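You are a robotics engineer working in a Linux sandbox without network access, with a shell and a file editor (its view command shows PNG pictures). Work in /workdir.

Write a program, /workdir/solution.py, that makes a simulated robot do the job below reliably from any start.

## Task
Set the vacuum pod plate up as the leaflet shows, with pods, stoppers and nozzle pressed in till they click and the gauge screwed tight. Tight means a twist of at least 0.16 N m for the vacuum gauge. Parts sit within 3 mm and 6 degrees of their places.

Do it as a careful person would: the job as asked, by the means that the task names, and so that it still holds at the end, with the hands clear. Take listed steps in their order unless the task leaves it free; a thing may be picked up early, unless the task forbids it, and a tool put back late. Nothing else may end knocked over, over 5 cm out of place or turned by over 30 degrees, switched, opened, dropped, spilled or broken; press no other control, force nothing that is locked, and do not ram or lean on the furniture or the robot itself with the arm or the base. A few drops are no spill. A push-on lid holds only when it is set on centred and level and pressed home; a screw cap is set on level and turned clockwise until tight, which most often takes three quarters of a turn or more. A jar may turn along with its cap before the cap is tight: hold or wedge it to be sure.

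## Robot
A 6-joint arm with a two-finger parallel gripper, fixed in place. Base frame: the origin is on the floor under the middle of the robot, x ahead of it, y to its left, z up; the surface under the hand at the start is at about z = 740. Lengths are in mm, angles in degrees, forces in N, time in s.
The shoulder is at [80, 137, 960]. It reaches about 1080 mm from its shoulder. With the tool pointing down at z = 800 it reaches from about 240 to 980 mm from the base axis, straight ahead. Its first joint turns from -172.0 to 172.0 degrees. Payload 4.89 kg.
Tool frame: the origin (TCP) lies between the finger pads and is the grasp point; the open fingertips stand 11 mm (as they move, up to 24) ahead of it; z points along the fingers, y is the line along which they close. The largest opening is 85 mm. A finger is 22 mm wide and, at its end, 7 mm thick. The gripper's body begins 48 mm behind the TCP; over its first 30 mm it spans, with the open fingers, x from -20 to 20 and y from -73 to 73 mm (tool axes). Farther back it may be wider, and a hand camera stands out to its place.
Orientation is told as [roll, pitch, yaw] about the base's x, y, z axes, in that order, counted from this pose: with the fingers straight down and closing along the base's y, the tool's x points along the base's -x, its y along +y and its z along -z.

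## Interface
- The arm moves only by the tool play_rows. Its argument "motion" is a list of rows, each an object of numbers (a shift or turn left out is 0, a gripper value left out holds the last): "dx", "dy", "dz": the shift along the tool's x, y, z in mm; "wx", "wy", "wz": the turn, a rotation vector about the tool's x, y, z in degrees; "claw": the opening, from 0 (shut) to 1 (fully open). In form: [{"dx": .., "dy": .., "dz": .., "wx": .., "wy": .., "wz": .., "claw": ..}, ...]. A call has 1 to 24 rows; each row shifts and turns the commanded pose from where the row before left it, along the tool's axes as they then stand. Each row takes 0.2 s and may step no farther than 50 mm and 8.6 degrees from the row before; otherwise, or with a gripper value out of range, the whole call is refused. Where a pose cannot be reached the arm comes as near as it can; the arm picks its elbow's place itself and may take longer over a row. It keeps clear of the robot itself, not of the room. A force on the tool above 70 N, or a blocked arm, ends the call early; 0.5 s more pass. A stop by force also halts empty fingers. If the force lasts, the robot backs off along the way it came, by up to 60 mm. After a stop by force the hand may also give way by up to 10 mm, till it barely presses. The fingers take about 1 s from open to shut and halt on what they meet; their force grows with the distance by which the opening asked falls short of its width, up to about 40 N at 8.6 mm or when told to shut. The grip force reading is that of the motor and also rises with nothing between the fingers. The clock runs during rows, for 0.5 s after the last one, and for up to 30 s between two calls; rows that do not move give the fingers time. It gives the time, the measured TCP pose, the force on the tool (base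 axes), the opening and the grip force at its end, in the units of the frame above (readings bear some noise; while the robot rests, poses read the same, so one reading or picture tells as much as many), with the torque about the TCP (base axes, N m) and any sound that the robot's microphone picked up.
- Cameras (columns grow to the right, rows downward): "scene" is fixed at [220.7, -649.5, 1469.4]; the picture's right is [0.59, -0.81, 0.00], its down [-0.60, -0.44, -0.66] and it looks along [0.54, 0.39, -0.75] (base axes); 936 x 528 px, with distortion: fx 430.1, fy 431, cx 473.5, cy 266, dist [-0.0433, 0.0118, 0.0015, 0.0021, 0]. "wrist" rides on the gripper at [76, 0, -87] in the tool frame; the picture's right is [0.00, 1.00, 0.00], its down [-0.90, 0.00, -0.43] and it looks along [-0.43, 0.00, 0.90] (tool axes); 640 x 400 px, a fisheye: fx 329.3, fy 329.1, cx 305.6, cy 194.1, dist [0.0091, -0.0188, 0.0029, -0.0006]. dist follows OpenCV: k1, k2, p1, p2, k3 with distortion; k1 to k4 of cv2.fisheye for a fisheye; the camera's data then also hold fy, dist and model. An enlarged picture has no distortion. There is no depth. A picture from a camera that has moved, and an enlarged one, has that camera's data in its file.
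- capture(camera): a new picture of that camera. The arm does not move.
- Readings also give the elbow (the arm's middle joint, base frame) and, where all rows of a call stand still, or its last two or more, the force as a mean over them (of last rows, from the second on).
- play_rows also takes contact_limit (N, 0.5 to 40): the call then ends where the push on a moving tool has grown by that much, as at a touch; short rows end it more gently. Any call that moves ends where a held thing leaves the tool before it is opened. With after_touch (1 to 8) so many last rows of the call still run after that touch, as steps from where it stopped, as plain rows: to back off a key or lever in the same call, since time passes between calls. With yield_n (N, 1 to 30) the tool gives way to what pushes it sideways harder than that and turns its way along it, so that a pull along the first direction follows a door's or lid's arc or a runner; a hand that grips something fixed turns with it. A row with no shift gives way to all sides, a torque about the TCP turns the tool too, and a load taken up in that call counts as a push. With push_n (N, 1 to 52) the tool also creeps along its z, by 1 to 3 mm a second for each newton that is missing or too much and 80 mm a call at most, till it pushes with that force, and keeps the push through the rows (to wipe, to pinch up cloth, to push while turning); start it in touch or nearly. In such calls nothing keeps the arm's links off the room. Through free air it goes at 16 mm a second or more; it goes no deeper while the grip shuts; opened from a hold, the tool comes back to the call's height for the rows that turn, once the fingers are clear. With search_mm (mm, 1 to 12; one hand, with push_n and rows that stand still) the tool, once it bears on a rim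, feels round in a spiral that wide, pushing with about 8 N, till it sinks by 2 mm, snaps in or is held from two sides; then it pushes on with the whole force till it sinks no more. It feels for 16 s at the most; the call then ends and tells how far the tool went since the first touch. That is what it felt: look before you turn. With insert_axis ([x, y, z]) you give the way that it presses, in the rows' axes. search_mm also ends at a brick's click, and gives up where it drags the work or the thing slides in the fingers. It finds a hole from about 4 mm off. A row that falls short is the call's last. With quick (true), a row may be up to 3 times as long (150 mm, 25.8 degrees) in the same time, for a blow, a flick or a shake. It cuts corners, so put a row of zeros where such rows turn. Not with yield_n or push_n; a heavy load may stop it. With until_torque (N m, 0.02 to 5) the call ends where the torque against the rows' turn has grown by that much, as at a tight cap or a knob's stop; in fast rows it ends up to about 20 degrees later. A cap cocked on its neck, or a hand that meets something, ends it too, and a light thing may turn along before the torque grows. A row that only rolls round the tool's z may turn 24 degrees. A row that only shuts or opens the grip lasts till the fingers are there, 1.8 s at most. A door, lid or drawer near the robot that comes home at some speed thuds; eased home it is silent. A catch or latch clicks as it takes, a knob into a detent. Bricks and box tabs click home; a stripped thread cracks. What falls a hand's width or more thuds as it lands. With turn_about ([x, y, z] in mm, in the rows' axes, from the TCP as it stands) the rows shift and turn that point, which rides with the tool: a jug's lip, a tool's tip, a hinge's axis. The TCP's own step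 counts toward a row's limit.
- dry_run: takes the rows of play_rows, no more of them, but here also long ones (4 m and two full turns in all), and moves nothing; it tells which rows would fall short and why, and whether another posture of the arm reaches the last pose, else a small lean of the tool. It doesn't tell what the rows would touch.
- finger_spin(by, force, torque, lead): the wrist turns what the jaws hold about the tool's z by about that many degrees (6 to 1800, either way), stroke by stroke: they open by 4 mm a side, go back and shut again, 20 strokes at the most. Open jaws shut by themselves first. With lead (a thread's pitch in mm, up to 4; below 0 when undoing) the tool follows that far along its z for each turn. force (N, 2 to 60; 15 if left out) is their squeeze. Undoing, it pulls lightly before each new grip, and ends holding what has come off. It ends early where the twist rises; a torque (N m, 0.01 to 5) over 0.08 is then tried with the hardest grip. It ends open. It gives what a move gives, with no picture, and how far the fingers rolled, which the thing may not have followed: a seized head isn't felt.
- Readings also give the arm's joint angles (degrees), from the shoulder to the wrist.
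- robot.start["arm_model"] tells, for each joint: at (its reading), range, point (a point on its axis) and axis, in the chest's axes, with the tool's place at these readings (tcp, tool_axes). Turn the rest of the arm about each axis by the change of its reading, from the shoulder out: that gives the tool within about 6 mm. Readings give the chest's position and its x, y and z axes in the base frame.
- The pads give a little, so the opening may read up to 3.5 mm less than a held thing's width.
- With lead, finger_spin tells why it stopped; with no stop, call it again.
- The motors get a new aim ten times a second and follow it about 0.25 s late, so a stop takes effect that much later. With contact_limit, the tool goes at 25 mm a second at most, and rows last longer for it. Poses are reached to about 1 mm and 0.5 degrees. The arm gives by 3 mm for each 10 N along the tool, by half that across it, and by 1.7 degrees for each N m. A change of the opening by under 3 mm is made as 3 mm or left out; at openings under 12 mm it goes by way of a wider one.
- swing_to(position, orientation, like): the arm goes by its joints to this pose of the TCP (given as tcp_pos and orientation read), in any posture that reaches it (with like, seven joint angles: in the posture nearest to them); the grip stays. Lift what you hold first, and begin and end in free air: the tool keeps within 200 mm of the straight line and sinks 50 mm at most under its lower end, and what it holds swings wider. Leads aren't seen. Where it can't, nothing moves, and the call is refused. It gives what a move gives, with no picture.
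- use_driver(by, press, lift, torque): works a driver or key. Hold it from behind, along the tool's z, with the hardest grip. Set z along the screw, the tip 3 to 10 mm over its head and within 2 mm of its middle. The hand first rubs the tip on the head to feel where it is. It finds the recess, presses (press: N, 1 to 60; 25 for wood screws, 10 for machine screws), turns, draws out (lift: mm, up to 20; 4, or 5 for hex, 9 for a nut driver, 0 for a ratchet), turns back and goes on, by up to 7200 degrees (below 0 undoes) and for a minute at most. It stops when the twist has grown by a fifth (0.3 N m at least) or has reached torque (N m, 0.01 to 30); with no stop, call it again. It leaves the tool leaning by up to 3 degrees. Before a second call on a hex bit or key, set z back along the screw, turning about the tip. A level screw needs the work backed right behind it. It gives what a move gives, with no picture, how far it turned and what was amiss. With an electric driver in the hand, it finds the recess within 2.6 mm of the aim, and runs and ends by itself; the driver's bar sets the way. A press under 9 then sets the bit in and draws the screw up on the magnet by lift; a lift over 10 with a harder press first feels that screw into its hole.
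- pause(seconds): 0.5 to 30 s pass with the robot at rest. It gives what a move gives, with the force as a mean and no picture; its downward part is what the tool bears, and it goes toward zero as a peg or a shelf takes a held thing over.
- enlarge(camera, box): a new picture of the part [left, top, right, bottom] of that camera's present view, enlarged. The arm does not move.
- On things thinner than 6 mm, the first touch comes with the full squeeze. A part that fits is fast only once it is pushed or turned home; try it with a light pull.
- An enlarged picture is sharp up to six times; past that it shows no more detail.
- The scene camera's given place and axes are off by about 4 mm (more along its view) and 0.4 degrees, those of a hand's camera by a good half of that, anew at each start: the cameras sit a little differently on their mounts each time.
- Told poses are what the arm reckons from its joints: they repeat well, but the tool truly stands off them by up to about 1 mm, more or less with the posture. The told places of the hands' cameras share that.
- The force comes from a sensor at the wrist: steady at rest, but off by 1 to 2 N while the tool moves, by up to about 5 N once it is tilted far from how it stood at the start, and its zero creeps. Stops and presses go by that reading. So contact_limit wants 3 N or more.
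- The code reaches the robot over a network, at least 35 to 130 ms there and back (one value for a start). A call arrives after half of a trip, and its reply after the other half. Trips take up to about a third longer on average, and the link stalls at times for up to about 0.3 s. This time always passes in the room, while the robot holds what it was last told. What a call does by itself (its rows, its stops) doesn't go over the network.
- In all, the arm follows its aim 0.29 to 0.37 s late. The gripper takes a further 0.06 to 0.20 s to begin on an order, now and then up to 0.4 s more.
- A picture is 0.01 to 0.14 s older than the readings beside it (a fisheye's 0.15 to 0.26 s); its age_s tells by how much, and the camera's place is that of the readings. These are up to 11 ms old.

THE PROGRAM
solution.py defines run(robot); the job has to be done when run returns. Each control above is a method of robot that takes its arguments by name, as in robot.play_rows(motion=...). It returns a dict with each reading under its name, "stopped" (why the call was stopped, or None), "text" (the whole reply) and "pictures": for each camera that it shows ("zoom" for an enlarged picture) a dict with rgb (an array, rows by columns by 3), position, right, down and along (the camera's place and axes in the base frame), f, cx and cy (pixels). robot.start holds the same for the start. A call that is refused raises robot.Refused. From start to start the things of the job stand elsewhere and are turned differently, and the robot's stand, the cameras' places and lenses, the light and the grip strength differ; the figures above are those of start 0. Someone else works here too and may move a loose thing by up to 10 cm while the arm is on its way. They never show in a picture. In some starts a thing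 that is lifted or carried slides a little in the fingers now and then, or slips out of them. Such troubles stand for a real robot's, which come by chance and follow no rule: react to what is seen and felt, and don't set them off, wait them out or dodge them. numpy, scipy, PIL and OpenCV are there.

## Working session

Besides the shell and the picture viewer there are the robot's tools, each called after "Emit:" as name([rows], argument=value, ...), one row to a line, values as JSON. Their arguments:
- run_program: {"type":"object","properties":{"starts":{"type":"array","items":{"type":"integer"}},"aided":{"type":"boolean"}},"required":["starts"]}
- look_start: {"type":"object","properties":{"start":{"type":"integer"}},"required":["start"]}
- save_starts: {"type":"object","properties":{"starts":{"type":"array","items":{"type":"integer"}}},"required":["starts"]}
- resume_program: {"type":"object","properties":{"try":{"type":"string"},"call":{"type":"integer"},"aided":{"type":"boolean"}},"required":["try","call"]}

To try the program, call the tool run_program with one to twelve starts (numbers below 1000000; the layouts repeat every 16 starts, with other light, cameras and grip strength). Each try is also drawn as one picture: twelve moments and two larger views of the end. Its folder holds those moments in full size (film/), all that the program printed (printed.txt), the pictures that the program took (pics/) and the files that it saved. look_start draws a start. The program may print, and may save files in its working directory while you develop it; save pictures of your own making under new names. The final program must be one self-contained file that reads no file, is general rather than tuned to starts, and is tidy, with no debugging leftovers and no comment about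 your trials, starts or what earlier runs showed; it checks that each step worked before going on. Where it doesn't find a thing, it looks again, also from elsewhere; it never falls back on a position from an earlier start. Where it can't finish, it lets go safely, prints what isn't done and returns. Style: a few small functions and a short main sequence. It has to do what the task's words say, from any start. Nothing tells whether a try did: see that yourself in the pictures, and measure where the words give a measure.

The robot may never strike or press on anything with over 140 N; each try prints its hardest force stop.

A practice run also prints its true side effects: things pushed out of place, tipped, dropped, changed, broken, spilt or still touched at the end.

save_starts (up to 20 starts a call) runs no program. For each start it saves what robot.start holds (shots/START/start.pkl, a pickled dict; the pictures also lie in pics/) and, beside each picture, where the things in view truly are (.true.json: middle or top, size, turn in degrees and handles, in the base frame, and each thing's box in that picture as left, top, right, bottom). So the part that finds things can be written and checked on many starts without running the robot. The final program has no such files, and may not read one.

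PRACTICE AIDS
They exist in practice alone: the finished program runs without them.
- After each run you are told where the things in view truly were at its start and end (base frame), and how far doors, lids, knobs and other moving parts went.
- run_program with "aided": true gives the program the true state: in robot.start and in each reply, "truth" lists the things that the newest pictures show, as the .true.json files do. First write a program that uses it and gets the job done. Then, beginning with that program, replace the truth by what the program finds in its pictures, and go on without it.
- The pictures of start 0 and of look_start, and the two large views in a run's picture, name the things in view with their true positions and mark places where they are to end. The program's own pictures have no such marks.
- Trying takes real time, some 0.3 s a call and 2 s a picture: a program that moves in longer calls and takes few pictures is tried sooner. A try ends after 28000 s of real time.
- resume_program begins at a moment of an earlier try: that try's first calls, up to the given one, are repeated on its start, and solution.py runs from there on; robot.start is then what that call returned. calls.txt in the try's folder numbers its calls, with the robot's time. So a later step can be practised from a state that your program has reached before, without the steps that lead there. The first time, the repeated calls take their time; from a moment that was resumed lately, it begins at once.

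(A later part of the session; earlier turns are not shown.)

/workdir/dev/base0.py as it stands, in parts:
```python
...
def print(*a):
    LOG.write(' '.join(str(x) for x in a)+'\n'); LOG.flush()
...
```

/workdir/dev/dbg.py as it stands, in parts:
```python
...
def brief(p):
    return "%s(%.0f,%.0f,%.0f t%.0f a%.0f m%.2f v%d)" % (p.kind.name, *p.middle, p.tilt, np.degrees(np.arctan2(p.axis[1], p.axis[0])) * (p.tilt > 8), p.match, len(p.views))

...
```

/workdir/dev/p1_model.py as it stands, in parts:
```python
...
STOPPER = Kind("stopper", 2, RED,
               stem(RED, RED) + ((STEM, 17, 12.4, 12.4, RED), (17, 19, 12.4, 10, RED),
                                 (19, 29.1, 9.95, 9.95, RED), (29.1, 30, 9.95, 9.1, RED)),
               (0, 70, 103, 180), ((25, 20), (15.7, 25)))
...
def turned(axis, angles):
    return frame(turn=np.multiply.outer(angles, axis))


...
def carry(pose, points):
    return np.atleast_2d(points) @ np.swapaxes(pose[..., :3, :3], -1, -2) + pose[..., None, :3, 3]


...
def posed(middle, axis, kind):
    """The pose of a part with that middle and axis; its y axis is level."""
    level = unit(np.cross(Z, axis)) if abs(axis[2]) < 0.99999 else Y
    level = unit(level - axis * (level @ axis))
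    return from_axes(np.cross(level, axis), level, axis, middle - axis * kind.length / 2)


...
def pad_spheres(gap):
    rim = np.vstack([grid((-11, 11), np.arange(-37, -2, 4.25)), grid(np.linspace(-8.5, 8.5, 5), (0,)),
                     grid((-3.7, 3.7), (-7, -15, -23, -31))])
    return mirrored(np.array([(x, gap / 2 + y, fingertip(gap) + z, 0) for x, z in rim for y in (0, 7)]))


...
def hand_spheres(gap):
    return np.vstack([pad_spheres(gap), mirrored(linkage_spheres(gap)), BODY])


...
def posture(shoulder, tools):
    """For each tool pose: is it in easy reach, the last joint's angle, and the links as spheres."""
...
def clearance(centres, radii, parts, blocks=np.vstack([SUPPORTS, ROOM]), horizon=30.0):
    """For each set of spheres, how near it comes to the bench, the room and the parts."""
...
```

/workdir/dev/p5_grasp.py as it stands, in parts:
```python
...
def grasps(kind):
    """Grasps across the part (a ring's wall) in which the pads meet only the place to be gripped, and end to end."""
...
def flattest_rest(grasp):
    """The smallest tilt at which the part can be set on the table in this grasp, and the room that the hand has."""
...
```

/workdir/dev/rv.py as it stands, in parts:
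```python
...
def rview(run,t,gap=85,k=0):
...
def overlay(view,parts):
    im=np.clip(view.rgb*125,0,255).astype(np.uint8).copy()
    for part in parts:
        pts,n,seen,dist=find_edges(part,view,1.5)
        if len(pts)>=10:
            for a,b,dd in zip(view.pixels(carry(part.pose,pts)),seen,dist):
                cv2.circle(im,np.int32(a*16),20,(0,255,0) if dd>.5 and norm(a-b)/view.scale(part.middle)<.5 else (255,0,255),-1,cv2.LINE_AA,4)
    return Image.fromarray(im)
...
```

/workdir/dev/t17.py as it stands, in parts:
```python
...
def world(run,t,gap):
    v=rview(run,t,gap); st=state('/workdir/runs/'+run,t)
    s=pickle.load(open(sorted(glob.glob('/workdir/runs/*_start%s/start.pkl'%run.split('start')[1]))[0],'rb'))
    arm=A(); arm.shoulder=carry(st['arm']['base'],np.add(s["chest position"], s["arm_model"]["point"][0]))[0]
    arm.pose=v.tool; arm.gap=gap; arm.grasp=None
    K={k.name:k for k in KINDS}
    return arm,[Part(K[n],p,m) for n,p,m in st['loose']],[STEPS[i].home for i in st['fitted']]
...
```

```bash
cd /workdir/dev; cat p6_bench.py p7_skills.py
```

```text
# ---------------------------------------------------------------- keeping track of the parts

SURVEY_SPOTS = grid((-440, -220, 0, 220, 440), (-210, 0, 200), (-25,))


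class Bench:
    """Where the loose parts lie, and which places on the plate are done."""

    def __init__(self):
        self.loose = []
        self.fitted = {}
        self.mishaps = []       # tool poses at which a grasp has failed

    @property
    def parts(self):
        return self.loose + list(self.fitted.values())

    def besides(self, part):
        return [other for other in self.parts if other is not part]

    def nearest(self, kind, point, within=np.inf):
        near = [part for part in self.loose if part.kind is kind and norm(part.middle - point) < within]
        return min(near, key=lambda part: norm(part.middle - point), default=None)

    def missing(self, kind):
        return max(kind.count - sum(part.kind is kind for part in self.parts), 0)

    def is_fitted(self, view, seen):
        return any(part.kind.colour == seen.kind.colour and view.covers(part, seen.middle) for part in self.fitted.values())

    def observe(self, view):
        """Brings the list of loose parts up to date with a picture."""
        for seen in detect(view):
            if self.is_fitted(view, seen):
                continue
            known = self.nearest(seen.kind, seen.middle, 20)
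            if known:
                self.loose.remove(known)
                other_view = max(known.views, key=lambda old: parallax(old, view, seen.middle) * old.scale(seen.middle), default=view)
                both = best_of(fit(start, [other_view, view]) for start in (known, seen))
                seen = both if both.match > max(FAIR_MATCH, 0.8 * seen.match) else seen
            self.loose.append(seen)
        for part in self.loose:
            in_sight = view.shows(part) > 0.95 and not any(view.covers(other, part.middle) for other in self.besides(part) if is_sure(other))
            if in_sight and view not in part.views and not (is_sure(part) and fit(part, [view], (2, 1), (1, 2)).match > 0.5):
                part.match *= 0.55
        self.loose = [part for part in self.loose if part.match > 0.28]
        debug("observed", *[brief(p) for p in self.loose if view in p.views])

    def settle(self, part):
        """Enters a part that is now known for sure, in place of all earlier readings of it."""
        def same(old):
            if is_sure(old) or not old.views:
                return old.kind is part.kind and norm(old.middle - part.middle) < 12
            return old.kind.colour == part.kind.colour and old.views[0].covers(part, old.middle)

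        self.loose = [old for old in self.loose if not same(old)] + [part]


def parallax(a, b, point):
    return angle(a.eye - point, b.eye - point)


def is_sure(part):
    """Has it been seen from two sides, or been put there by the hand?"""
    return part.match > FAIR_MATCH and (not part.views or parallax(part.views[0], part.views[-1], part.middle) > 12)


def confirm(arm, bench):
    """Takes a close look at each part that is in doubt."""
    for _ in range(20):
        part = min((part for part in bench.loose if not is_sure(part)), key=lambda part: norm(part.middle - arm.pose[:3, 3]), default=None)
        if part is None:
            return
        with suppress(Setback):
            view = look_at(arm, bench, part.middle, part.views)
            bench.observe(view)
            if part.views and not any(is_sure(other) and part.views[0].covers(other, part.middle) for other in bench.loose):
                propped = leaning(part.kind, [part.views[0], view], part.middle)
                debug("leaning?", brief(propped))
                if propped.match > GOOD_MATCH and is_sure(propped) and not bench.is_fitted(view, propped):
                    bench.settle(propped)
        part.match *= 0.7
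        bench.loose = [part for part in bench.loose if part.match > 0.28]


def survey(arm, bench, kinds, first=None):
    """Looks over the bench, beginning near `first`, till all parts of these kinds are known."""
    for slant in (0, 28):
        spots = [] if first is None else [np.r_[first[:2], -25]]
        spots += [spot for spot in SURVEY_SPOTS if abs(spot[0]) > 100 or spot[1] < 100]
        here = arm.pose[:3, 3] if first is None else first
        while spots and any(map(bench.missing, kinds)):
            here = spots.pop(np.argmin([norm(spot - here) for spot in spots]))
            with suppress(Setback):
                move_to_see(arm, here, 370, slant, bench.parts)
                bench.observe(arm.photograph(here, 280))
            if not (spots and any(map(bench.missing, kinds))):
                confirm(arm, bench)


def look_at(arm, bench, point, earlier):
    """A close picture of what lies round the point, from another side than the earlier ones."""
    move_to_see(arm, point, 250, 22, bench.parts, earlier)
    return arm.photograph(point, 125)


def measure(arm, bench, part):
    """The part's pose from two close pictures that agree."""
    kind, point, views = part.kind, part.middle, []
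    for _ in range(5):
        views.append(look_at(arm, bench, point, views))
        bench.observe(views[-1])
        part = bench.nearest(kind, point, 130)
        if part is None:
            break
        point, pair = part.middle, views[-2:]
        if parallax(pair[0], pair[-1], point) > 28 - 4 * len(views):
            refit, *rivals = (fit(start, pair) for start in (part, *readings(pair[1], pair[1].pixels(point), [kind])))
            if refit.match < GOOD_MATCH or min(abs(refit.tilt - tilt) for tilt in kind.tilts) > 8:
                rivals.append(leaning(kind, pair, point))
            best = max([refit, *rivals], key=lambda rival: rival.match + 0.03 * (rival is refit))
            if best is not refit: debug("RIVAL", brief(refit), brief(best))
            if best.match > FAIR_MATCH and not bench.is_fitted(pair[1], best):
                bench.loose.remove(part)
                bench.settle(best)
                return best
    if part:
        bench.loose.remove(part)
    raise Setback(f"the {kind.name} is not where it was")


# ---------------------------------------------------------------- taking and setting down

def shifted(pose, shift):
    return frame(shift) @ pose


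def in_hand(arm):
    """The held part in the plate's frame."""
    return Part(arm.grasp.held.kind, arm.pose @ arm.grasp.held.pose)


def pick(arm, bench, part, options):
    """Takes the part in the cheapest of the options and lifts it clear."""
    if not options:
        raise Setback(f"the fingers cannot get at the {part.kind.name}")
    costs, tools, wanted = zip(*options)
    tools, costs = np.array(tools), np.array(costs)
    for mishap in bench.mishaps:
        costs += 15 * (norm(tools[:, :3, 3] - mishap[:3, 3], axis=1) < 8) * (angle(tools[:, :3, 0], mishap[:3, 0]) < 25)
    index = travel(arm, tools @ frame(-BACK_OFF * Z), costs, bench.parts, max(grasp.opening for grasp in wanted))
    grasp = wanted[index]
    debug("pick", brief(part), "slant", round(grasp.slant), grasp.width, "cost", round(costs[index], 1), "tool", tools[index][:3, 2], "y", tools[index][:3, 1])
    arm.set_gap(grasp.opening)
    view = arm.photograph(part.middle, 55)
    now = fit(part, [view], (3, 2, 1), (2, 3))
    debug("  check", round(now.match, 2), now.middle - part.middle, round(angle(now.axis, part.axis), 1), round(view.shows(part), 2))
    keep("pick", view, now)
    bench.mishaps.append(tools[index])
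    if now.match < 0.5 or norm(now.middle - part.middle) > 4:
        raise Setback(f"the {part.kind.name} has moved")
    tool = shifted(tools[index], fit(part, [*part.views, view], (2, 1)).middle - part.middle)
    arm.slide(tool, contact_limit=7)
    short = (inv(arm.pose) @ tool)[2, 3]
    if short < 2.5:
        arm.set_gap(0)
        arm.play([STILL])
    debug("  grip", round(short, 1), arm.gap, arm.reading["grip_force"], arm.reading["contact_force"])
    if short >= 2.5 or not -4 < arm.gap - grasp.width < 3:
        let_go(arm, grasp.opening)
        raise Setback(f"the fingers did not get hold of the {part.kind.name}")
    bench.loose.remove(part)
    arm.grasp = grasp
    if part.kind is GAUGE and norm(part.middle[:2] - STUD) < 8:
        arm.spin(by=-1800, force=40, lead=-1.5)
        arm.set_gap(0)
    if not arm.slide(shifted(arm.pose, 45 * Z), step=12, contact_limit=20):
        raise Setback(f"the {part.kind.name} could not be lifted ({arm.reading['stopped']})")


def let_go(arm, gap):
    arm.grasp = None
    arm.set_gap(gap)
    arm.slide(arm.pose @ frame(-BACK_OFF * Z), step=14)


def sight_held(arm):
    """Finds how the part sits in the fingers by now."""
    grasp, kind = arm.grasp, arm.grasp.held.kind
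    view = arm.photograph(in_hand(arm).middle, 22 + kind.length / 2 + kind.radius / 2)
    pivot, fits = frame((fingertip(arm.gap) - 6) * Z), []
    for turn, shift in ((0, 0), (0, 7), (-15, 0), (15, 0), (-15, 7), (15, 7), (-35, 3), (35, 3), (-60, 3), (60, 3)):
        guess = Part(kind, arm.pose @ frame(shift * Z) @ pivot @ turned(Y, turn) @ inv(pivot) @ grasp.held.pose)
        part = fit(guess, [view], spread=(3, 6))
        fits.append((on_edges(part, view) * (part.match > 0.45) + 0.1 * (not fits), part))    # glare spoils the colours
        if fits[0][0] > 0.92:
            break
    best = max(fits, key=lambda scored: scored[0])[1]
    now = Part(kind, inv(arm.pose) @ best.pose)
    debug("  in hand", round(best.match, 2), len(fits), "edge", round(fits[0][0] - .1, 2), round(on_edges(best, view), 2), now.middle - grasp.held.middle, turn_of(frame(turn=np.degrees(np.cross(grasp.held.axis, now.axis)))), "gap", arm.gap)
    keep("held", view, best)
    if best.match < 0.45:
        raise Setback(f"the {kind.name} is not to be seen in the fingers")
    arm.grasp = Grasp(now, grasp.width, grasp.cost)


def set_down(arm, bench):
    """Sets the held part on the free table, as near to upright as its grasp allows."""
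    sight_held(arm)
    places, costs = resting_options(arm, arm.grasp, bench.parts)
    place = places[travel(arm, shifted(places @ inv(arm.grasp.held.pose), 30 * Z), costs, bench.parts)]
    sight_held(arm)
    grasp = arm.grasp
    tool = place @ inv(grasp.held.pose)
    arm.slide(shifted(tool, 6 * Z))
    arm.slide(shifted(tool, -3 * Z), step=1.5, contact_limit=3.5)
    part = in_hand(arm)
    debug("  set down", part.middle, round(part.tilt), "dz", (arm.pose - tool)[2, 3].round(1), str(arm.reading["stopped"])[:40], arm.reading["contact_force"])
    let_go(arm, grasp.opening)
    bench.loose.append(part)
    return part


def move_aside(arm, bench, part):
    """Takes a part that is in the way to the free table; tells whether the fingers could get at it."""
    if not righting_options(arm, part, bench.besides(part)):
        return False
    part = measure(arm, bench, part)
    pick(arm, bench, part, righting_options(arm, part, bench.besides(part)))
    set_down(arm, bench)
    return True


def make_room(arm, bench, part):
    """Moves a neighbour away that keeps the fingers from the part."""
    neighbours = [other for other in bench.loose if other is not part and other.distance(part.middle) < 90]
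    if not any(move_aside(arm, bench, other) for other in sorted(neighbours, key=lambda other: other.distance(part.middle))):
        raise Setback(f"the fingers cannot get at the {part.kind.name}")


def fetch(arm, bench, home):
    """Gets a part for that place into the hand by its top; one that lies is first stood up."""
    kind, place = home.kind, home.middle
    for part in bench.loose[:]:
        if part in bench.loose and is_sure(part) and part.kind is not kind and part.distance(home.skin).min() < 25:
            move_aside(arm, bench, part)
    if not bench.nearest(kind, place):
        survey(arm, bench, [kind])
    choice = [part for part in bench.loose if part.kind is kind]
    if not choice:
        raise Setback(f"no {kind.name} is to be found")
    part = min(choice, key=lambda part: (not is_sure(part), support_height(part.middle) < 0, norm(part.middle - place) + 3 * part.tilt))
    for _ in range(6):
        part = measure(arm, bench, part)
        others = bench.besides(part)
        options = seating_options(arm, part, others, home) if is_upright(part) else []
        if options:
            return pick(arm, bench, part, options)
        options = righting_options(arm, part, others)
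        if options:
            pick(arm, bench, part, options)
            part = set_down(arm, bench)
        else:
            make_room(arm, bench, part)
    raise Setback(f"the {kind.name} will not stand up")


# ---------------------------------------------------------------- fitting

@dataclass(frozen=True)
class Step:
    kind: Kind
    xy: tuple
    foot: float     # the height of the part's lower end when it is home,
    entry: float    # where it first meets the work,
    inside: float   # and where it has surely gone in

    @property
    def home(self):
        return Part(self.kind, frame((*self.xy, self.foot)))


STEPS = ([Step(GAUGE, STUD, 5, 15, 11.5)]
         + [Step(STOPPER, xy, -STEM, 0, -3.5) for xy in STOPPER_PORTS]
         + [Step(POD, xy, -STEM, 0, -3.5) for xy in POD_PORTS]
         + [Step(RING, xy, 36, 43, 41) for xy in POD_PORTS]
         + [Step(PIN, xy, -STEM, 0, -11) for xy in PIN_HOLES]
         + [Step(NOZZLE, NOZZLE_PORT, -STEM, 0, -3.5)])
HOVER = 65


def foot_height(arm):
    return in_hand(arm).pose[2, 3]


def follow_plate(arm, bench, place):
    """Corrects the plate's frame by the holes in view, most of all by those near the place."""
    view, in_front = arm.photograph(place, 120), bench.parts + [in_hand(arm)]
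    offsets, weights = [np.zeros(3)], [0.1]
    for hole, pixel in zip(*hole_pixels(view, 8)):
        if not any(view.covers(part, hole) for part in in_front):
            offsets.append(view.onto(pixel, frame()) - hole)
            weights.append(np.exp(-(norm(hole - place) / 80) ** 2))
    arm.base = shifted(arm.base, -np.average(offsets, 0, weights))
    debug("  holes", np.average(offsets, 0, weights), *[f"{o[:2].round(1)}w{w:.2f}" for o, w in zip(offsets[1:], weights[1:])])


def line_up(arm, bench, step):
    """Brings the held part over its place, upright; returns the tool's pose for it when it is home."""
    homes, costs = homing_options(arm, arm.grasp, step.home, bench.parts)
    lift = (step.entry - step.foot + HOVER) * Z
    home = homes[travel(arm, shifted(homes @ inv(arm.grasp.held.pose), lift), costs, bench.parts)]
    follow_plate(arm, bench, np.array([*step.xy, 0]))
    sight_held(arm)
    if arm.grasp.slant > UPRIGHT:
        raise Setback(f"the {step.kind.name} has turned in the fingers")
    return home @ inv(arm.grasp.held.pose)


def lower(arm, step, tool):
    """Lowers the part into its place till it meets resistance."""
    arm.heard = ""
    if not arm.slide(shifted(tool, (step.entry - step.foot + 5) * Z), step=15, rest=1):
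        raise Setback(f"the {step.kind.name} did not get to its place")
    arm.slide(shifted(tool, (step.entry - step.foot + 4) * Z), rest=1)
    arm.slide(shifted(tool, -1.5 * Z), step=2.5, contact_limit=7)
    debug("  lowered", foot_height(arm).round(1), (arm.pose - tool)[:3, 3], arm.reading["contact_force"], str(arm.reading["stopped"])[:40])


def feel_in(arm, force):
    down = arm.pose[:3, :3].T @ -Z
    before = arm.pose
    arm.play([STILL] * 3, push_n=force, search_mm=4, insert_axis=down.tolist())
    debug("  felt", foot_height(arm).round(1), (arm.pose - before)[:3, 3], arm.reading["stopped"], arm.heard)


def push_home(arm, way):
    """Pushes down over that way, harder each time, till there is a click; tells whether there was."""
    down, start = arm.pose[:3, :3].T @ -Z, arm.pose[2, 3]
    for depth in (min(way, 3) + 8, *[3] * 8):
        if "snap" in arm.heard or start - arm.pose[2, 3] > way + 6 or arm.reading["contact_force"][2] > 36:
            break
        arm.play([as_row(frame(down * depth / 4))] * 4 + [STILL] * 2)
        debug("  push", (start - arm.pose[2, 3]).round(1), arm.reading["contact_force"], arm.heard)
    arm.play([as_row(frame(-down * max(arm.reading["contact_force"][2], 0) / STIFFNESS / 2))] * 2)
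    return "snap" in arm.heard


def press_on_top(arm, step):
    """Presses a part that stands in its port with the shut fingertips."""
    top = step.foot + step.kind.length
    tool = from_axes(*arm.pose[:3, :3].T, (*step.xy, top + fingertip(0)))
    arm.slide(shifted(tool, 25 * Z), gap=0, rest=5)
    arm.slide(shifted(tool, -2 * Z), step=3, contact_limit=5)
    clicked = push_home(arm, arm.pose[2, 3] - tool[2, 3])
    arm.slide(shifted(tool, BACK_OFF * Z))
    return clicked


def screw_on(arm):
    for _ in range(4):
        arm.spin(by=720, force=30, torque=0.25, lead=1.5)
        debug("  spun", arm.reading["stopped"], arm.reading.get("fingers rolled"), foot_height(arm).round(1))
        if "torque asked" in str(arm.reading["stopped"]):
            return True
    return False


def make_fast(arm, step):
    """Screws on or presses in the part, where it calls for that; tells whether it is fast."""
    if step.kind is GAUGE:
        return screw_on(arm)
    if step.kind in (RING, PIN) or push_home(arm, foot_height(arm) - step.foot):
        return True
    sight_held(arm)
    return False


def install(arm, bench, step):
    """Fits the held part in its place and lets go of it."""
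    kind = step.kind
    for _ in range(3):
        lower(arm, step, line_up(arm, bench, step))
        if foot_height(arm) > step.inside:
            feel_in(arm, 8 if kind is RING else 12)
        fast = foot_height(arm) <= step.inside and make_fast(arm, step)
        if fast or foot_height(arm) <= step.inside:
            break
        arm.slide(shifted(arm.pose, 40 * Z))
    else:
        raise Setback(f"the {kind.name} does not go into its place")
    let_go(arm, arm.grasp.opening)
    if not fast and (kind is GAUGE or not press_on_top(arm, step)):
        bench.loose.append(step.home)
        raise Setback(f"the {kind.name} is not fast")
    bench.fitted[step] = step.home


def check(arm, bench, step):
    """Measures the part in its place; one that is not home counts as loose again."""
    home, views = step.home, []
    for _ in range(4):
        views.append(look_at(arm, bench, home.middle, views))
        if len(views) > 1:
            part = fit(home, views[-2:])
            debug("  checked", step.kind.name, round(part.match, 2), part.middle - home.middle, round(part.tilt, 1))
            keep("check", views[-1], part)
            if part.match > 0.5 and norm(part.middle - home.middle) < 2.6 and part.tilt < 4.5:
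                return
    del bench.fitted[step]
    for view in views:
        bench.observe(view)
    raise Setback(f"the {step.kind.name} does not sit right")


def put_anywhere(arm, bench):
    """Lowers whatever the fingers hold onto a free spot of the table, by touch."""
    spots = free_spots(arm, bench.parts)[0]
    tools = rolled(arm.shoulder, spots + 90 * Z, np.tile(-Z, (len(spots), 1)), 0)
    travel(arm, tools, np.arange(len(tools)), bench.parts)
    arm.slide(shifted(arm.pose, -80 * Z), step=4, contact_limit=4)
    bench.loose.append(in_hand(arm))
    let_go(arm, FULL_GAP)


def pull_clear(arm, bench):
    """Lifts the hand off the work; a held part that will not come along is left where it is."""
    if not arm.slide(shifted(arm.pose, np.clip(120 - arm.pose[2, 3], 0, 50) * Z), contact_limit=15) and is_holding(arm):
        bench.loose.append(in_hand(arm))
        let_go(arm, arm.grasp.opening)


def is_holding(arm):
    return arm.grasp and arm.play([STILL] * 5) and arm.gap > 6


def recover(arm, bench):
    """Gets back to an empty hand; a part that has left the fingers is looked for."""
    for put_away in (pull_clear, set_down, put_anywhere):
        with suppress(Setback):
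            if is_holding(arm):
                debug("recover", put_away.__name__, arm.gap, arm.reading["grip_force"])
                put_away(arm, bench)
    if is_holding(arm):
        raise Setback("there is no room to set the part down")
    if arm.grasp:
        lost, arm.grasp = in_hand(arm), None
        pull_clear(arm, bench)
        survey(arm, bench, [lost.kind], lost.middle)


def carry_out(arm, bench, step):
    """Does one step of the leaflet, trying again after setbacks."""
    for attempt in range(8):
        try:
            debug("STEP", step.kind.name, step.xy, attempt)
            recover(arm, bench)
            dump(arm, bench)
            if attempt:
                bench.observe(look_at(arm, bench, step.home.middle, ()))
                confirm(arm, bench)
            if step not in bench.fitted:
                fetch(arm, bench, step.home)
                install(arm, bench, step)
            return check(arm, bench, step)
        except Setback as setback:
            debug("SETBACK", setback)


def withdraw(arm, bench):
    """Takes the empty hand well above the plate."""
    with suppress(Setback):
        recover(arm, bench)
    move_to_see(arm, np.zeros(3), 370, 10, bench.parts)


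def disturbed(arm, bench):
    """The steps whose rings or pins, which sit loose, no longer seem to be in place."""
    withdraw(arm, bench)
    view = arm.photograph(np.array([-60, 0, 20]), 170)
    debug("final", [round(fit(home, [view], (2, 1), (1, 2)).match, 2) for step, home in bench.fitted.items() if step.kind in (RING, PIN)])
    return [step for step, home in bench.fitted.items()
            if step.kind in (RING, PIN) and fit(home, [view], (2, 1), (1, 2)).match < FAIR_MATCH]


def run(robot):
    arm, bench = resumed(robot)
    try:
        if not bench.parts:
            find_plate(arm)
            calibrate(arm)
            survey(arm, bench, KINDS)
        debug("LOOSE", *map(brief, bench.loose))
        debug("missing", [(k.name, bench.missing(k)) for k in KINDS if bench.missing(k)])
        for step in STEPS:
            if step not in bench.fitted and (step.kind is not RING or any(done.xy == step.xy for done in bench.fitted)):
                carry_out(arm, bench, step)
        for step in disturbed(arm, bench):
            carry_out(arm, bench, step)
        withdraw(arm, bench)
    except Setback as setback:
        print("stopped:", setback)
    for step in STEPS:
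        if step not in bench.fitted:
            print("not done:", step.kind.name, "at", step.xy)
```

```bash
cd /workdir; cat dev/t17.py; cat dev/rv.py; cat dev/t8.py; ls runs/018_start30 | head -30; ls runs/018_start30/pics | head -40
```

```text
from rv import *
load('p7_skills.py')
class A: pass
def world(run,t,gap):
    v=rview(run,t,gap); st=state('/workdir/runs/'+run,t)
    s=pickle.load(open(sorted(glob.glob('/workdir/runs/*_start%s/start.pkl'%run.split('start')[1]))[0],'rb'))
    arm=A(); arm.shoulder=carry(st['arm']['base'],np.add(s["chest position"], s["arm_model"]["point"][0]))[0]
    arm.pose=v.tool; arm.gap=gap; arm.grasp=None
    K={k.name:k for k in KINDS}
    return arm,[Part(K[n],p,m) for n,p,m in st['loose']],[STEPS[i].home for i in st['fitted']]
if __name__=='__main__':
    arm,loose,fitted=world('014_start6',990.6,23.5)
    print(arm.pose.round(2),arm.shoulder)
    g=[g for g in grasps(NOZZLE) if abs(g.slant-110)<1][0]; arm.grasp=g
    sp=with_load(arm.gap,g)
    places,costs=resting_options(arm,g,fitted); goals=shifted(places@inv(g.held.pose),30*Z)
    print(np.sort(costs)[:30].round(1), freedom(arm,arm.pose[None],sp,fitted), posture(arm.shoulder,arm.pose[None])[:2])
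    for i in np.argsort(costs)[:3]:
        goal=goals[i]; start=arm.pose; print(goal[:3,3],goal[:3,2],posture(arm.shoulder,goal[None])[1])
        ends = freedom(arm, np.array([start, goal]), sp, fitted)
        for stops in detours(arm, start, goal):
            stops = [start, *stops, goal]
            poses = np.concatenate([sweep(arm, a, b) for a, b in zip(stops, stops[1:]) if b is goal or abs(a - b).max() > 1e-3])
            away = [norm(poses[:, :3, 3] - end[:3, 3], axis=1) for end in (start, goal)]
            needed = np.minimum(15, np.minimum(ends[0] - 2 + 0.1 * away[0], ends[1] - 2 + 0.1 * away[1]))
            fr=freedom(arm, poses, sp, fitted); k=np.argmin(fr-needed); print('  ',len(poses),k,poses[k,:3,3].round(),fr[k].round(1),needed[k].round(1))
# rebuild views of a run
from lib import *
load('p1_model.py','p2_vision.py','p2b_parts.py','p3_arm.py','p4_plan.py','p5_grasp.py','p6_bench.py')
import glob,json,at
from PIL import Image
from mont import mont
def state(run,t):
    calls=[l.split() for l in open(run+'/calls.txt')]
    n=max(int(c[0]) for c in calls if float(c[1])<=t+.2)
    fs=sorted(glob.glob(run+'/state_*.pkl'),key=lambda f:int(f.split('_')[-1][:-4]))
    fs=[f for f in fs if int(f.split('_')[-1][:-4])<=n] or fs[:1]
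    return pickle.load(open(fs[-1],'rb'))
def rview(run,t,gap=85,k=0):
    run='/workdir/runs/'+run
    f=at.at(run,[t])[0]
    if k:
        P=sorted(glob.glob(run+'/pics/*_zoom.png'),key=lambda f:int(f.split('/')[-1].split('_')[0])); f=P[P.index(f)+k]
    d=json.load(open(f[:-4]+'.json')); d['rgb']=np.array(Image.open(f).convert('RGB'))
    a=state(run,t)['arm']; tool=a['base']@camera_pose(d)@inv(a['told_mount'])
    v=View(d,tool@a['mount'],a['grey'],[np.c_[carry(tool,p[:,:3]),p[:,3]] for p in hand_pieces(gap)]); v.tool=tool; v.file=f
    return v
def overlay(view,parts):
    im=np.clip(view.rgb*125,0,255).astype(np.uint8).copy()
    for part in parts:
        pts,n,seen,dist=find_edges(part,view,1.5)
        if len(pts)>=10:
            for a,b,dd in zip(view.pixels(carry(part.pose,pts)),seen,dist):
                cv2.circle(im,np.int32(a*16),20,(0,255,0) if dd>.5 and norm(a-b)/view.scale(part.middle)<.5 else (255,0,255),-1,cv2.LINE_AA,4)
    return Image.fromarray(im)
def brief(p):
    return "%s(%.1f,%.1f,%.1f t%.0f a%.0f m%.2f v%d)" % (p.kind.name, *p.middle, p.tilt, np.degrees(np.arctan2(p.axis[1], p.axis[0])) * (p.tilt > 8), p.match, len(p.views))
from lib import *
load('p1_model.py','p2_vision.py','p2b_parts.py','p3_arm.py','p4_plan.py','p5_grasp.py','off.py')
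import truth
class A: pass
def layout(i,rng):
    c,u,v=truth.frame(i); P=from_axes(u,v,Z,c+777*Z); base=inv(P)
    st=pickle.load(open(f'/workdir/shots/{i}/start.pkl','rb'))
    arm=A(); arm.shoulder=carry(base,np.add(st["chest position"], st["arm_model"]["point"][0]))[0]
    arm.pose=rolled(arm.shoulder,np.array([0,-100,150.]),-Z,0.); arm.gap=85; arm.grasp=None
    parts=[]
    for t in truth.things(i)+truth.things(i,'wrist'):
        if t['name'] in NAMES:
            t=dict(t)
            if t['name']!='seal ring': t['yaw']=rng.uniform(0,360)
            else: t['tilt']=0; t['centre']=list(t['centre'][:2])+[754]
            p=truthpart(t,base)
            if all(norm(p.middle-q.middle)>4 for q in parts): parts.append(p)
    return arm,parts
if __name__=='__main__':
  for k in KINDS:
    G=grasps(k); print(k.name,len(G),sorted({(int(round(g.slant)),g.width,flattest_rest(g)[0]) for g in G if g.slant%20<11},key=lambda x:(x[1],x[0])))
  rng=np.random.default_rng(int(sys.argv[1]))
  for i in range(16):
    arm,parts=layout(i,rng); print(i,arm.shoulder.round())
    for k in KINDS:
      for p in [p for p in parts if p.kind is k]:
        others=[q for q in parts if q is not p]; t0=time.time()
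        o=seating_options(arm,p,others,Part(k,frame((0,0,36 if k is RING else -14)))) if is_upright(p) else []
        if not o:
            o=righting_options(arm,p,others)
            if o:
                c,tool,g=min(o,key=lambda x:x[0]); pl,cs=resting_options(arm,g,others)
                print('   %s'%k.name,p.middle.round(),'t%d a%d'%(p.tilt,np.degrees(np.arctan2(p.axis[1],p.axis[0]))),'->',flattest_rest(g)[0],'n',len(o),'cost %.1f'%c,'w',g.width,'slant %d'%g.slant,'tool tilt %d'%angle(tool[:3,2],-Z),'ytilt %d'%np.degrees(np.arcsin(tool[2,1])),'rest %.1f'%cs.min(),'%.1fs'%(time.time()-t0))
            else: print('   NONE',k.name,p.middle.round(),'t%d a%d'%(p.tilt,np.degrees(np.arctan2(p.axis[1],p.axis[0]))))
        parts=others
calls.txt
film
film.png
k001_pick_99.jpg
k002_held_109.jpg
k003_check_232.jpg
k004_pick_242.jpg
k005_held_252.jpg
k006_check_270.jpg
k007_pick_369.jpg
k008_held_380.jpg
k009_check_394.jpg
k010_pick_414.jpg
k011_held_424.jpg
k012_check_440.jpg
k013_pick_457.jpg
k014_held_468.jpg
k015_check_483.jpg
k016_pick_496.jpg
k017_held_505.jpg
k018_held_512.jpg
k019_pick_530.jpg
k020_held_539.jpg
k021_held_543.jpg
k022_pick_558.jpg
k023_held_569.jpg
k024_check_590.jpg
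k025_pick_603.jpg
k026_held_614.jpg
k027_check_625.jpg
000_scene.json
000_scene.png
000_wrist.json
000_wrist.png
001_zoom.json
001_zoom.png
003_zoom.json
003_zoom.png
006_zoom.json
006_zoom.png
008_zoom.json
008_zoom.png
011_zoom.json
011_zoom.png
013_zoom.json
013_zoom.png
016_zoom.json
016_zoom.png
018_zoom.json
018_zoom.png
021_zoom.json
021_zoom.png
023_zoom.json
023_zoom.png
026_zoom.json
026_zoom.png
029_zoom.json
029_zoom.png
032_zoom.json
032_zoom.png
034_zoom.json
034_zoom.png
037_zoom.json
037_zoom.png
040_zoom.json
040_zoom.png
043_zoom.json
043_zoom.png
046_zoom.json
046_zoom.png
```

Emit:
look_start(start=30)

```text
time_s: 0.0
tcp_pos: [507.7, -245.9, 1055.4]
orientation: [0.0, 0.0, 0.1]
contact_force: [0.0, 0.0, 0.0]
wrist_torque: [0.0, 0.0, 0.0]
finger_gap: 85.2
grip_force: 0.1
joint angles: [-44.0, 1.5, 0.0, 101.5, 102.9, 90.0, -44.0]
elbow: [73.1, -1.9, 1384.9]
chest position: [0.1, 0.0, 960.0]
chest axes: [[1.0, 0.0, 0.0], [0.0, 1.0, 0.0], [0.0, 0.0, 1.0]]
pictures: runs/019_start30/pics/000_scene.png, runs/019_start30/pics/000_wrist.png
```

View /workdir/runs/019_start30/pics/000_scene.png

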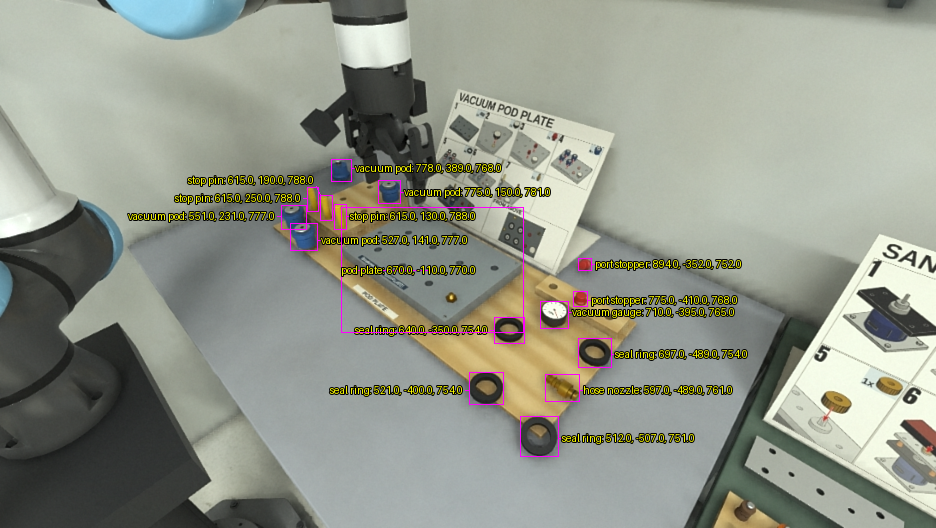

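```bash
cd /workdir/dev; cat > t22.py <<'E'
from t17 import *
arm,loose,fitted=world('018_start30',275.4,85)
print(arm.shoulder)
st=[p for p in loose if p.kind is STOPPER]; print([brief(p) for p in st])
p=st[0]; others=[q for q in loose+fitted if q is not p]
spins = posed(p.middle, p.axis, p.kind) @ turned(Z, np.arange(0, 360, 10))
rows=[]
for g in grasps(STOPPER):
    tools=spins@inv(g.held.pose)
    tools = tools[(tools[:, 2, 2] < -0.5) & (abs(tools[:, 2, 1]) < 0.45)]
    if not len(tools): continue
    easy,roll,links,radii=posture(arm.shoulder,tools)
    sp=np.vstack([hand_spheres(g.opening), pad_spheres(g.width)])
    c1=clearance(links,radii,others); c2=clearance(carry(tools,sp[:,:3]),sp[:,3],others)
    for i in range(len(tools)):
        rows.append((round(g.slant),g.width,flattest_rest(g)[0],tools[i,:3,2].round(2),tools[i,:3,1].round(2),easy[i],roll[i].round(),c1[i].round(1),c2[i].round(1)))
print(len(rows), sum(r[5] for r in rows))
for r in sorted(rows,key=lambda r:-min(r[7],r[8]))[:25]: print(r)
print()
for r in sorted([r for r in rows if r[5]],key=lambda r:-min(r[7],r[8]))[:25]: print(r)
v=rview('018_start30',275.4); overlay(v,[p]).save('/tmp/a.png')
E
python3 t22.py
```

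```text
[-110.11 -609.3   182.46]
['stopper(240.9,225.9,-27.0 t66 a-92 m0.88 v0)']
1254 679
(80, 25, 70, array([-0.35, -0.2 , -0.92]), array([-0.93,  0.18,  0.31]), np.False_, np.float64(-28.0), np.float64(30.0), np.float64(-4.4))
(80, 25, 70, array([-0.35, -0.2 , -0.92]), array([ 0.93, -0.18, -0.31]), np.False_, np.float64(152.0), np.float64(30.0), np.float64(-4.4))
(90, 30, 103, array([-0.51, -0.33, -0.79]), array([-0.04, -0.91,  0.4 ]), np.False_, np.float64(-121.0), np.float64(7.9), np.float64(-4.4))
(90, 25, 70, array([-0.36, -0.37, -0.86]), array([-0.93,  0.18,  0.31]), np.False_, np.float64(-28.0), np.float64(1.8), np.float64(-4.6))
(90, 25, 70, array([-0.36, -0.37, -0.86]), array([ 0.93, -0.18, -0.31]), np.False_, np.float64(152.0), np.float64(1.8), np.float64(-4.6))
(90, 25, 70, array([-0.36, -0.37, -0.86]), array([-0.93,  0.18,  0.31]), np.False_, np.float64(-28.0), np.float64(1.1), np.float64(-4.7))
(80, 25, 70, array([-0.35, -0.2 , -0.92]), array([-0.93,  0.18,  0.31]), np.False_, np.float64(-28.0), np.float64(30.0), np.float64(-4.7))
(80, 25, 70, array([-0.35, -0.2 , -0.92]), array([ 0.93, -0.18, -0.31]), np.False_, np.float64(152.0), np.float64(30.0), np.float64(-4.7))
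(90, 25, 70, array([-0.36, -0.37, -0.86]), array([ 0.93, -0.18, -0.31]), np.False_, np.float64(152.0), np.float64(1.1), np.float64(-4.7))
(80, 25, 70, array([-0.35, -0.2 , -0.92]), array([-0.93,  0.18,  0.31]), np.False_, np.float64(-28.0), np.float64(30.0), np.float64(-5.0))
(80, 25, 70, array([-0.35, -0.2 , -0.92]), array([ 0.93, -0.18, -0.31]), np.False_, np.float64(152.0), np.float64(30.0), np.float64(-5.0))
(90, 30, 103, array([-0.65, -0.28, -0.7 ]), array([-0.04, -0.91,  0.4 ]), np.False_, np.float64(-124.0), np.float64(20.0), np.float64(-5.0))
(90, 30, inf, array([-0.65, -0.28, -0.7 ]), array([-0.04, -0.91,  0.4 ]), np.False_, np.float64(-124.0), np.float64(20.7), np.float64(-5.0))
(90, 30, inf, array([-0.51, -0.33, -0.79]), array([-0.04, -0.91,  0.4 ]), np.False_, np.float64(-121.0), np.float64(8.8), np.float64(-5.0))
(90, 30, 103, array([-0.78, -0.23, -0.59]), array([ 0.04,  0.91, -0.4 ]), np.False_, np.float64(52.0), np.float64(30.0), np.float64(-5.0))
(90, 30, 103, array([-0.65, -0.28, -0.7 ]), array([ 0.04,  0.91, -0.4 ]), np.False_, np.float64(56.0), np.float64(20.0), np.float64(-5.0))
(90, 30, inf, array([-0.78, -0.23, -0.59]), array([ 0.04,  0.91, -0.4 ]), np.False_, np.float64(52.0), np.float64(30.0), np.float64(-5.0))
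(90, 30, inf, array([-0.65, -0.28, -0.7 ]), array([ 0.04,  0.91, -0.4 ]), np.False_, np.float64(56.0), np.float64(20.7), np.float64(-5.0))
(80, 25, 70, array([-0.35, -0.2 , -0.92]), array([-0.93,  0.18,  0.31]), np.False_, np.float64(-28.0), np.float64(30.0), np.float64(-5.1))
(80, 25, 70, array([-0.35, -0.2 , -0.92]), array([ 0.93, -0.18, -0.31]), np.False_, np.float64(152.0), np.float64(30.0), np.float64(-5.1))
(80, 25, 70, array([-0.35, -0.2 , -0.92]), array([-0.93,  0.18,  0.31]), np.False_, np.float64(-28.0), np.float64(30.0), np.float64(-5.4))
(80, 25, 70, array([-0.35, -0.2 , -0.92]), array([ 0.93, -0.18, -0.31]), np.False_, np.float64(152.0), np.float64(30.0), np.float64(-5.4))
(90, 25, 70, array([-0.36, -0.37, -0.86]), array([-0.93,  0.18,  0.31]), np.False_, np.float64(-28.0), np.float64(2.7), np.float64(-5.5))
(90, 25, 70, array([-0.36, -0.37, -0.86]), array([ 0.93, -0.18, -0.31]), np.False_, np.float64(152.0), np.float64(2.7), np.float64(-5.5))
(80, 25, 70, array([-0.35, -0.2 , -0.92]), array([-0.93,  0.18,  0.31]), np.False_, np.float64(-28.0), np.float64(30.0), np.float64(-5.7))

(60, 25, 70, array([-0.29,  0.14, -0.95]), array([-0.93,  0.18,  0.31]), np.True_, np.float64(-26.0), np.float64(30.0), np.float64(-9.1))
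(60, 25, 70, array([-0.29,  0.14, -0.95]), array([ 0.93, -0.18, -0.31]), np.True_, np.float64(154.0), np.float64(30.0), np.float64(-9.1))
(60, 25, 70, array([-0.29,  0.14, -0.95]), array([-0.93,  0.18,  0.31]), np.True_, np.float64(-26.0), np.float64(30.0), np.float64(-9.7))
(60, 25, 70, array([-0.29,  0.14, -0.95]), array([-0.93,  0.18,  0.31]), np.True_, np.float64(-26.0), np.float64(30.0), np.float64(-9.7))
(60, 25, 70, array([-0.29,  0.14, -0.95]), array([ 0.93, -0.18, -0.31]), np.True_, np.float64(154.0), np.float64(30.0), np.float64(-9.7))
(60, 25, 70, array([-0.29,  0.14, -0.95]), array([ 0.93, -0.18, -0.31]), np.True_, np.float64(154.0), np.float64(30.0), np.float64(-9.7))
(60, 25, 70, array([-0.29,  0.14, -0.95]), array([-0.93,  0.18,  0.31]), np.True_, np.float64(-26.0), np.float64(30.0), np.float64(-9.8))
(60, 25, 70, array([-0.29,  0.14, -0.95]), array([ 0.93, -0.18, -0.31]), np.True_, np.float64(154.0), np.float64(30.0), np.float64(-9.8))
(60, 25, 70, array([-0.29,  0.14, -0.95]), array([-0.93,  0.18,  0.31]), np.True_, np.float64(-26.0), np.float64(30.0), np.float64(-10.3))
(60, 25, 70, array([-0.29,  0.14, -0.95]), array([ 0.93, -0.18, -0.31]), np.True_, np.float64(154.0), np.float64(30.0), np.float64(-10.3))
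(60, 25, 70, array([-0.29,  0.14, -0.95]), array([-0.93,  0.18,  0.31]), np.True_, np.float64(-26.0), np.float64(30.0), np.float64(-10.4))
(60, 25, 70, array([-0.29,  0.14, -0.95]), array([-0.93,  0.18,  0.31]), np.True_, np.float64(-26.0), np.float64(30.0), np.float64(-10.4))
(60, 25, 70, array([-0.29,  0.14, -0.95]), array([ 0.93, -0.18, -0.31]), np.True_, np.float64(154.0), np.float64(30.0), np.float64(-10.4))
(60, 25, 70, array([-0.29,  0.14, -0.95]), array([ 0.93, -0.18, -0.31]), np.True_, np.float64(154.0), np.float64(30.0), np.float64(-10.4))
(30, 20, 0, array([-0.15,  0.61, -0.78]), array([-0.93,  0.18,  0.31]), np.True_, np.float64(-17.0), np.float64(30.0), np.float64(-10.6))
(30, 20, 0, array([-0.15,  0.61, -0.78]), array([ 0.93, -0.18, -0.31]), np.True_, np.float64(163.0), np.float64(30.0), np.float64(-10.6))
(40, 20, 0, array([-0.2 ,  0.46, -0.86]), array([-0.93,  0.18,  0.31]), np.True_, np.float64(-21.0), np.float64(30.0), np.float64(-11.0))
(40, 20, 0, array([-0.09,  0.45, -0.89]), array([-0.98,  0.11,  0.16]), np.True_, np.float64(-26.0), np.float64(30.0), np.float64(-11.0))
(40, 20, 0, array([ 0.02,  0.44, -0.9 ]), array([-1.  ,  0.04,  0.  ]), np.True_, np.float64(-31.0), np.float64(30.0), np.float64(-11.0))
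(40, 20, 0, array([ 0.13,  0.44, -0.89]), array([-0.99, -0.03, -0.16]), np.True_, np.float64(-36.0), np.float64(30.0), np.float64(-11.0))
(40, 20, 0, array([ 0.24,  0.45, -0.86]), array([-0.94, -0.1 , -0.31]), np.True_, np.float64(-42.0), np.float64(30.0), np.float64(-11.0))
(30, 20, 0, array([-0.06,  0.6 , -0.8 ]), array([-0.98,  0.11,  0.16]), np.True_, np.float64(-23.0), np.float64(30.0), np.float64(-11.0))
(30, 20, 0, array([ 0.02,  0.59, -0.81]), array([-1.  ,  0.04,  0.  ]), np.True_, np.float64(-30.0), np.float64(30.0), np.float64(-11.0))
(30, 20, 0, array([ 0.11,  0.59, -0.8 ]), array([-0.99, -0.03, -0.16]), np.True_, np.float64(-36.0), np.float64(29.2), np.float64(-11.0))
(30, 20, 0, array([ 0.19,  0.59, -0.78]), array([-0.94, -0.1 , -0.31]), np.True_, np.float64(-43.0), np.float64(16.7), np.float64(-11.0))
```

```bash
cd /workdir/dev; cat mont.py; cat at.py; python3 at.py /workdir/runs/018_start30 27.8 30.8 92.4 234.9 272.4 275.4; python3 mont.py 3 1500 $(python3 at.py /workdir/runs/018_start30 27.8 30.8 92.4 234.9 272.4 275.4)
```

```text
import sys
from PIL import Image, ImageDraw
def mont(files,out,cols=3,w=None,labels=True):
    ims=[Image.open(f).convert('RGB') if isinstance(f,str) else f for f in files]
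    if w: ims=[i.resize((w,int(i.height*w/i.width)),Image.LANCZOS) for i in ims]
    W=max(i.width for i in ims);H=max(i.height for i in ims)
    M=Image.new('RGB',(W*min(cols,len(ims)),H*((len(ims)+cols-1)//cols)))
    for k,i in enumerate(ims):
        M.paste(i,((k%cols)*W,(k//cols)*H))
        if labels and isinstance(files[k],str): ImageDraw.Draw(M).text(((k%cols)*W+3,(k//cols)*H+3),files[k].split('/')[-1][:-4],fill=(255,0,255))
    M.save(out)
if __name__=='__main__':
    mont(sys.argv[3:],'/tmp/m.png',int(sys.argv[1]),int(sys.argv[2]) or None)
# at.py RUN t1 t2 ... -> picture files taken at those times
import sys,glob
def at(run,ts):
    calls=[l.split() for l in open(run+'/calls.txt')]
    en=[c for c in calls if c[-1]=='enlarge']
    pics=sorted(glob.glob(run+'/pics/*_zoom.png'),key=lambda f:int(f.split('/')[-1].split('_')[0]))
    en=en[len(en)-len(pics):] if len(en)>len(pics) else en
    return [pics[min(range(len(en)),key=lambda i:abs(float(en[i][1])-float(t)-.05))] for t in ts]
if __name__=='__main__': print(*at(sys.argv[1],sys.argv[2:]))
/workdir/runs/018_start30/pics/021_zoom.png /workdir/runs/018_start30/pics/023_zoom.png /workdir/runs/018_start30/pics/052_zoom.png /workdir/runs/018_start30/pics/082_zoom.png /workdir/runs/018_start30/pics/111_zoom.png /workdir/runs/018_start30/pics/113_zoom.png
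```

```bash
cd /workdir/dev; python3 mont.py 3 560 $(python3 at.py /workdir/runs/018_start30 27.8 30.8 92.4 234.9 272.4 275.4)
```

```text
(no output)
```

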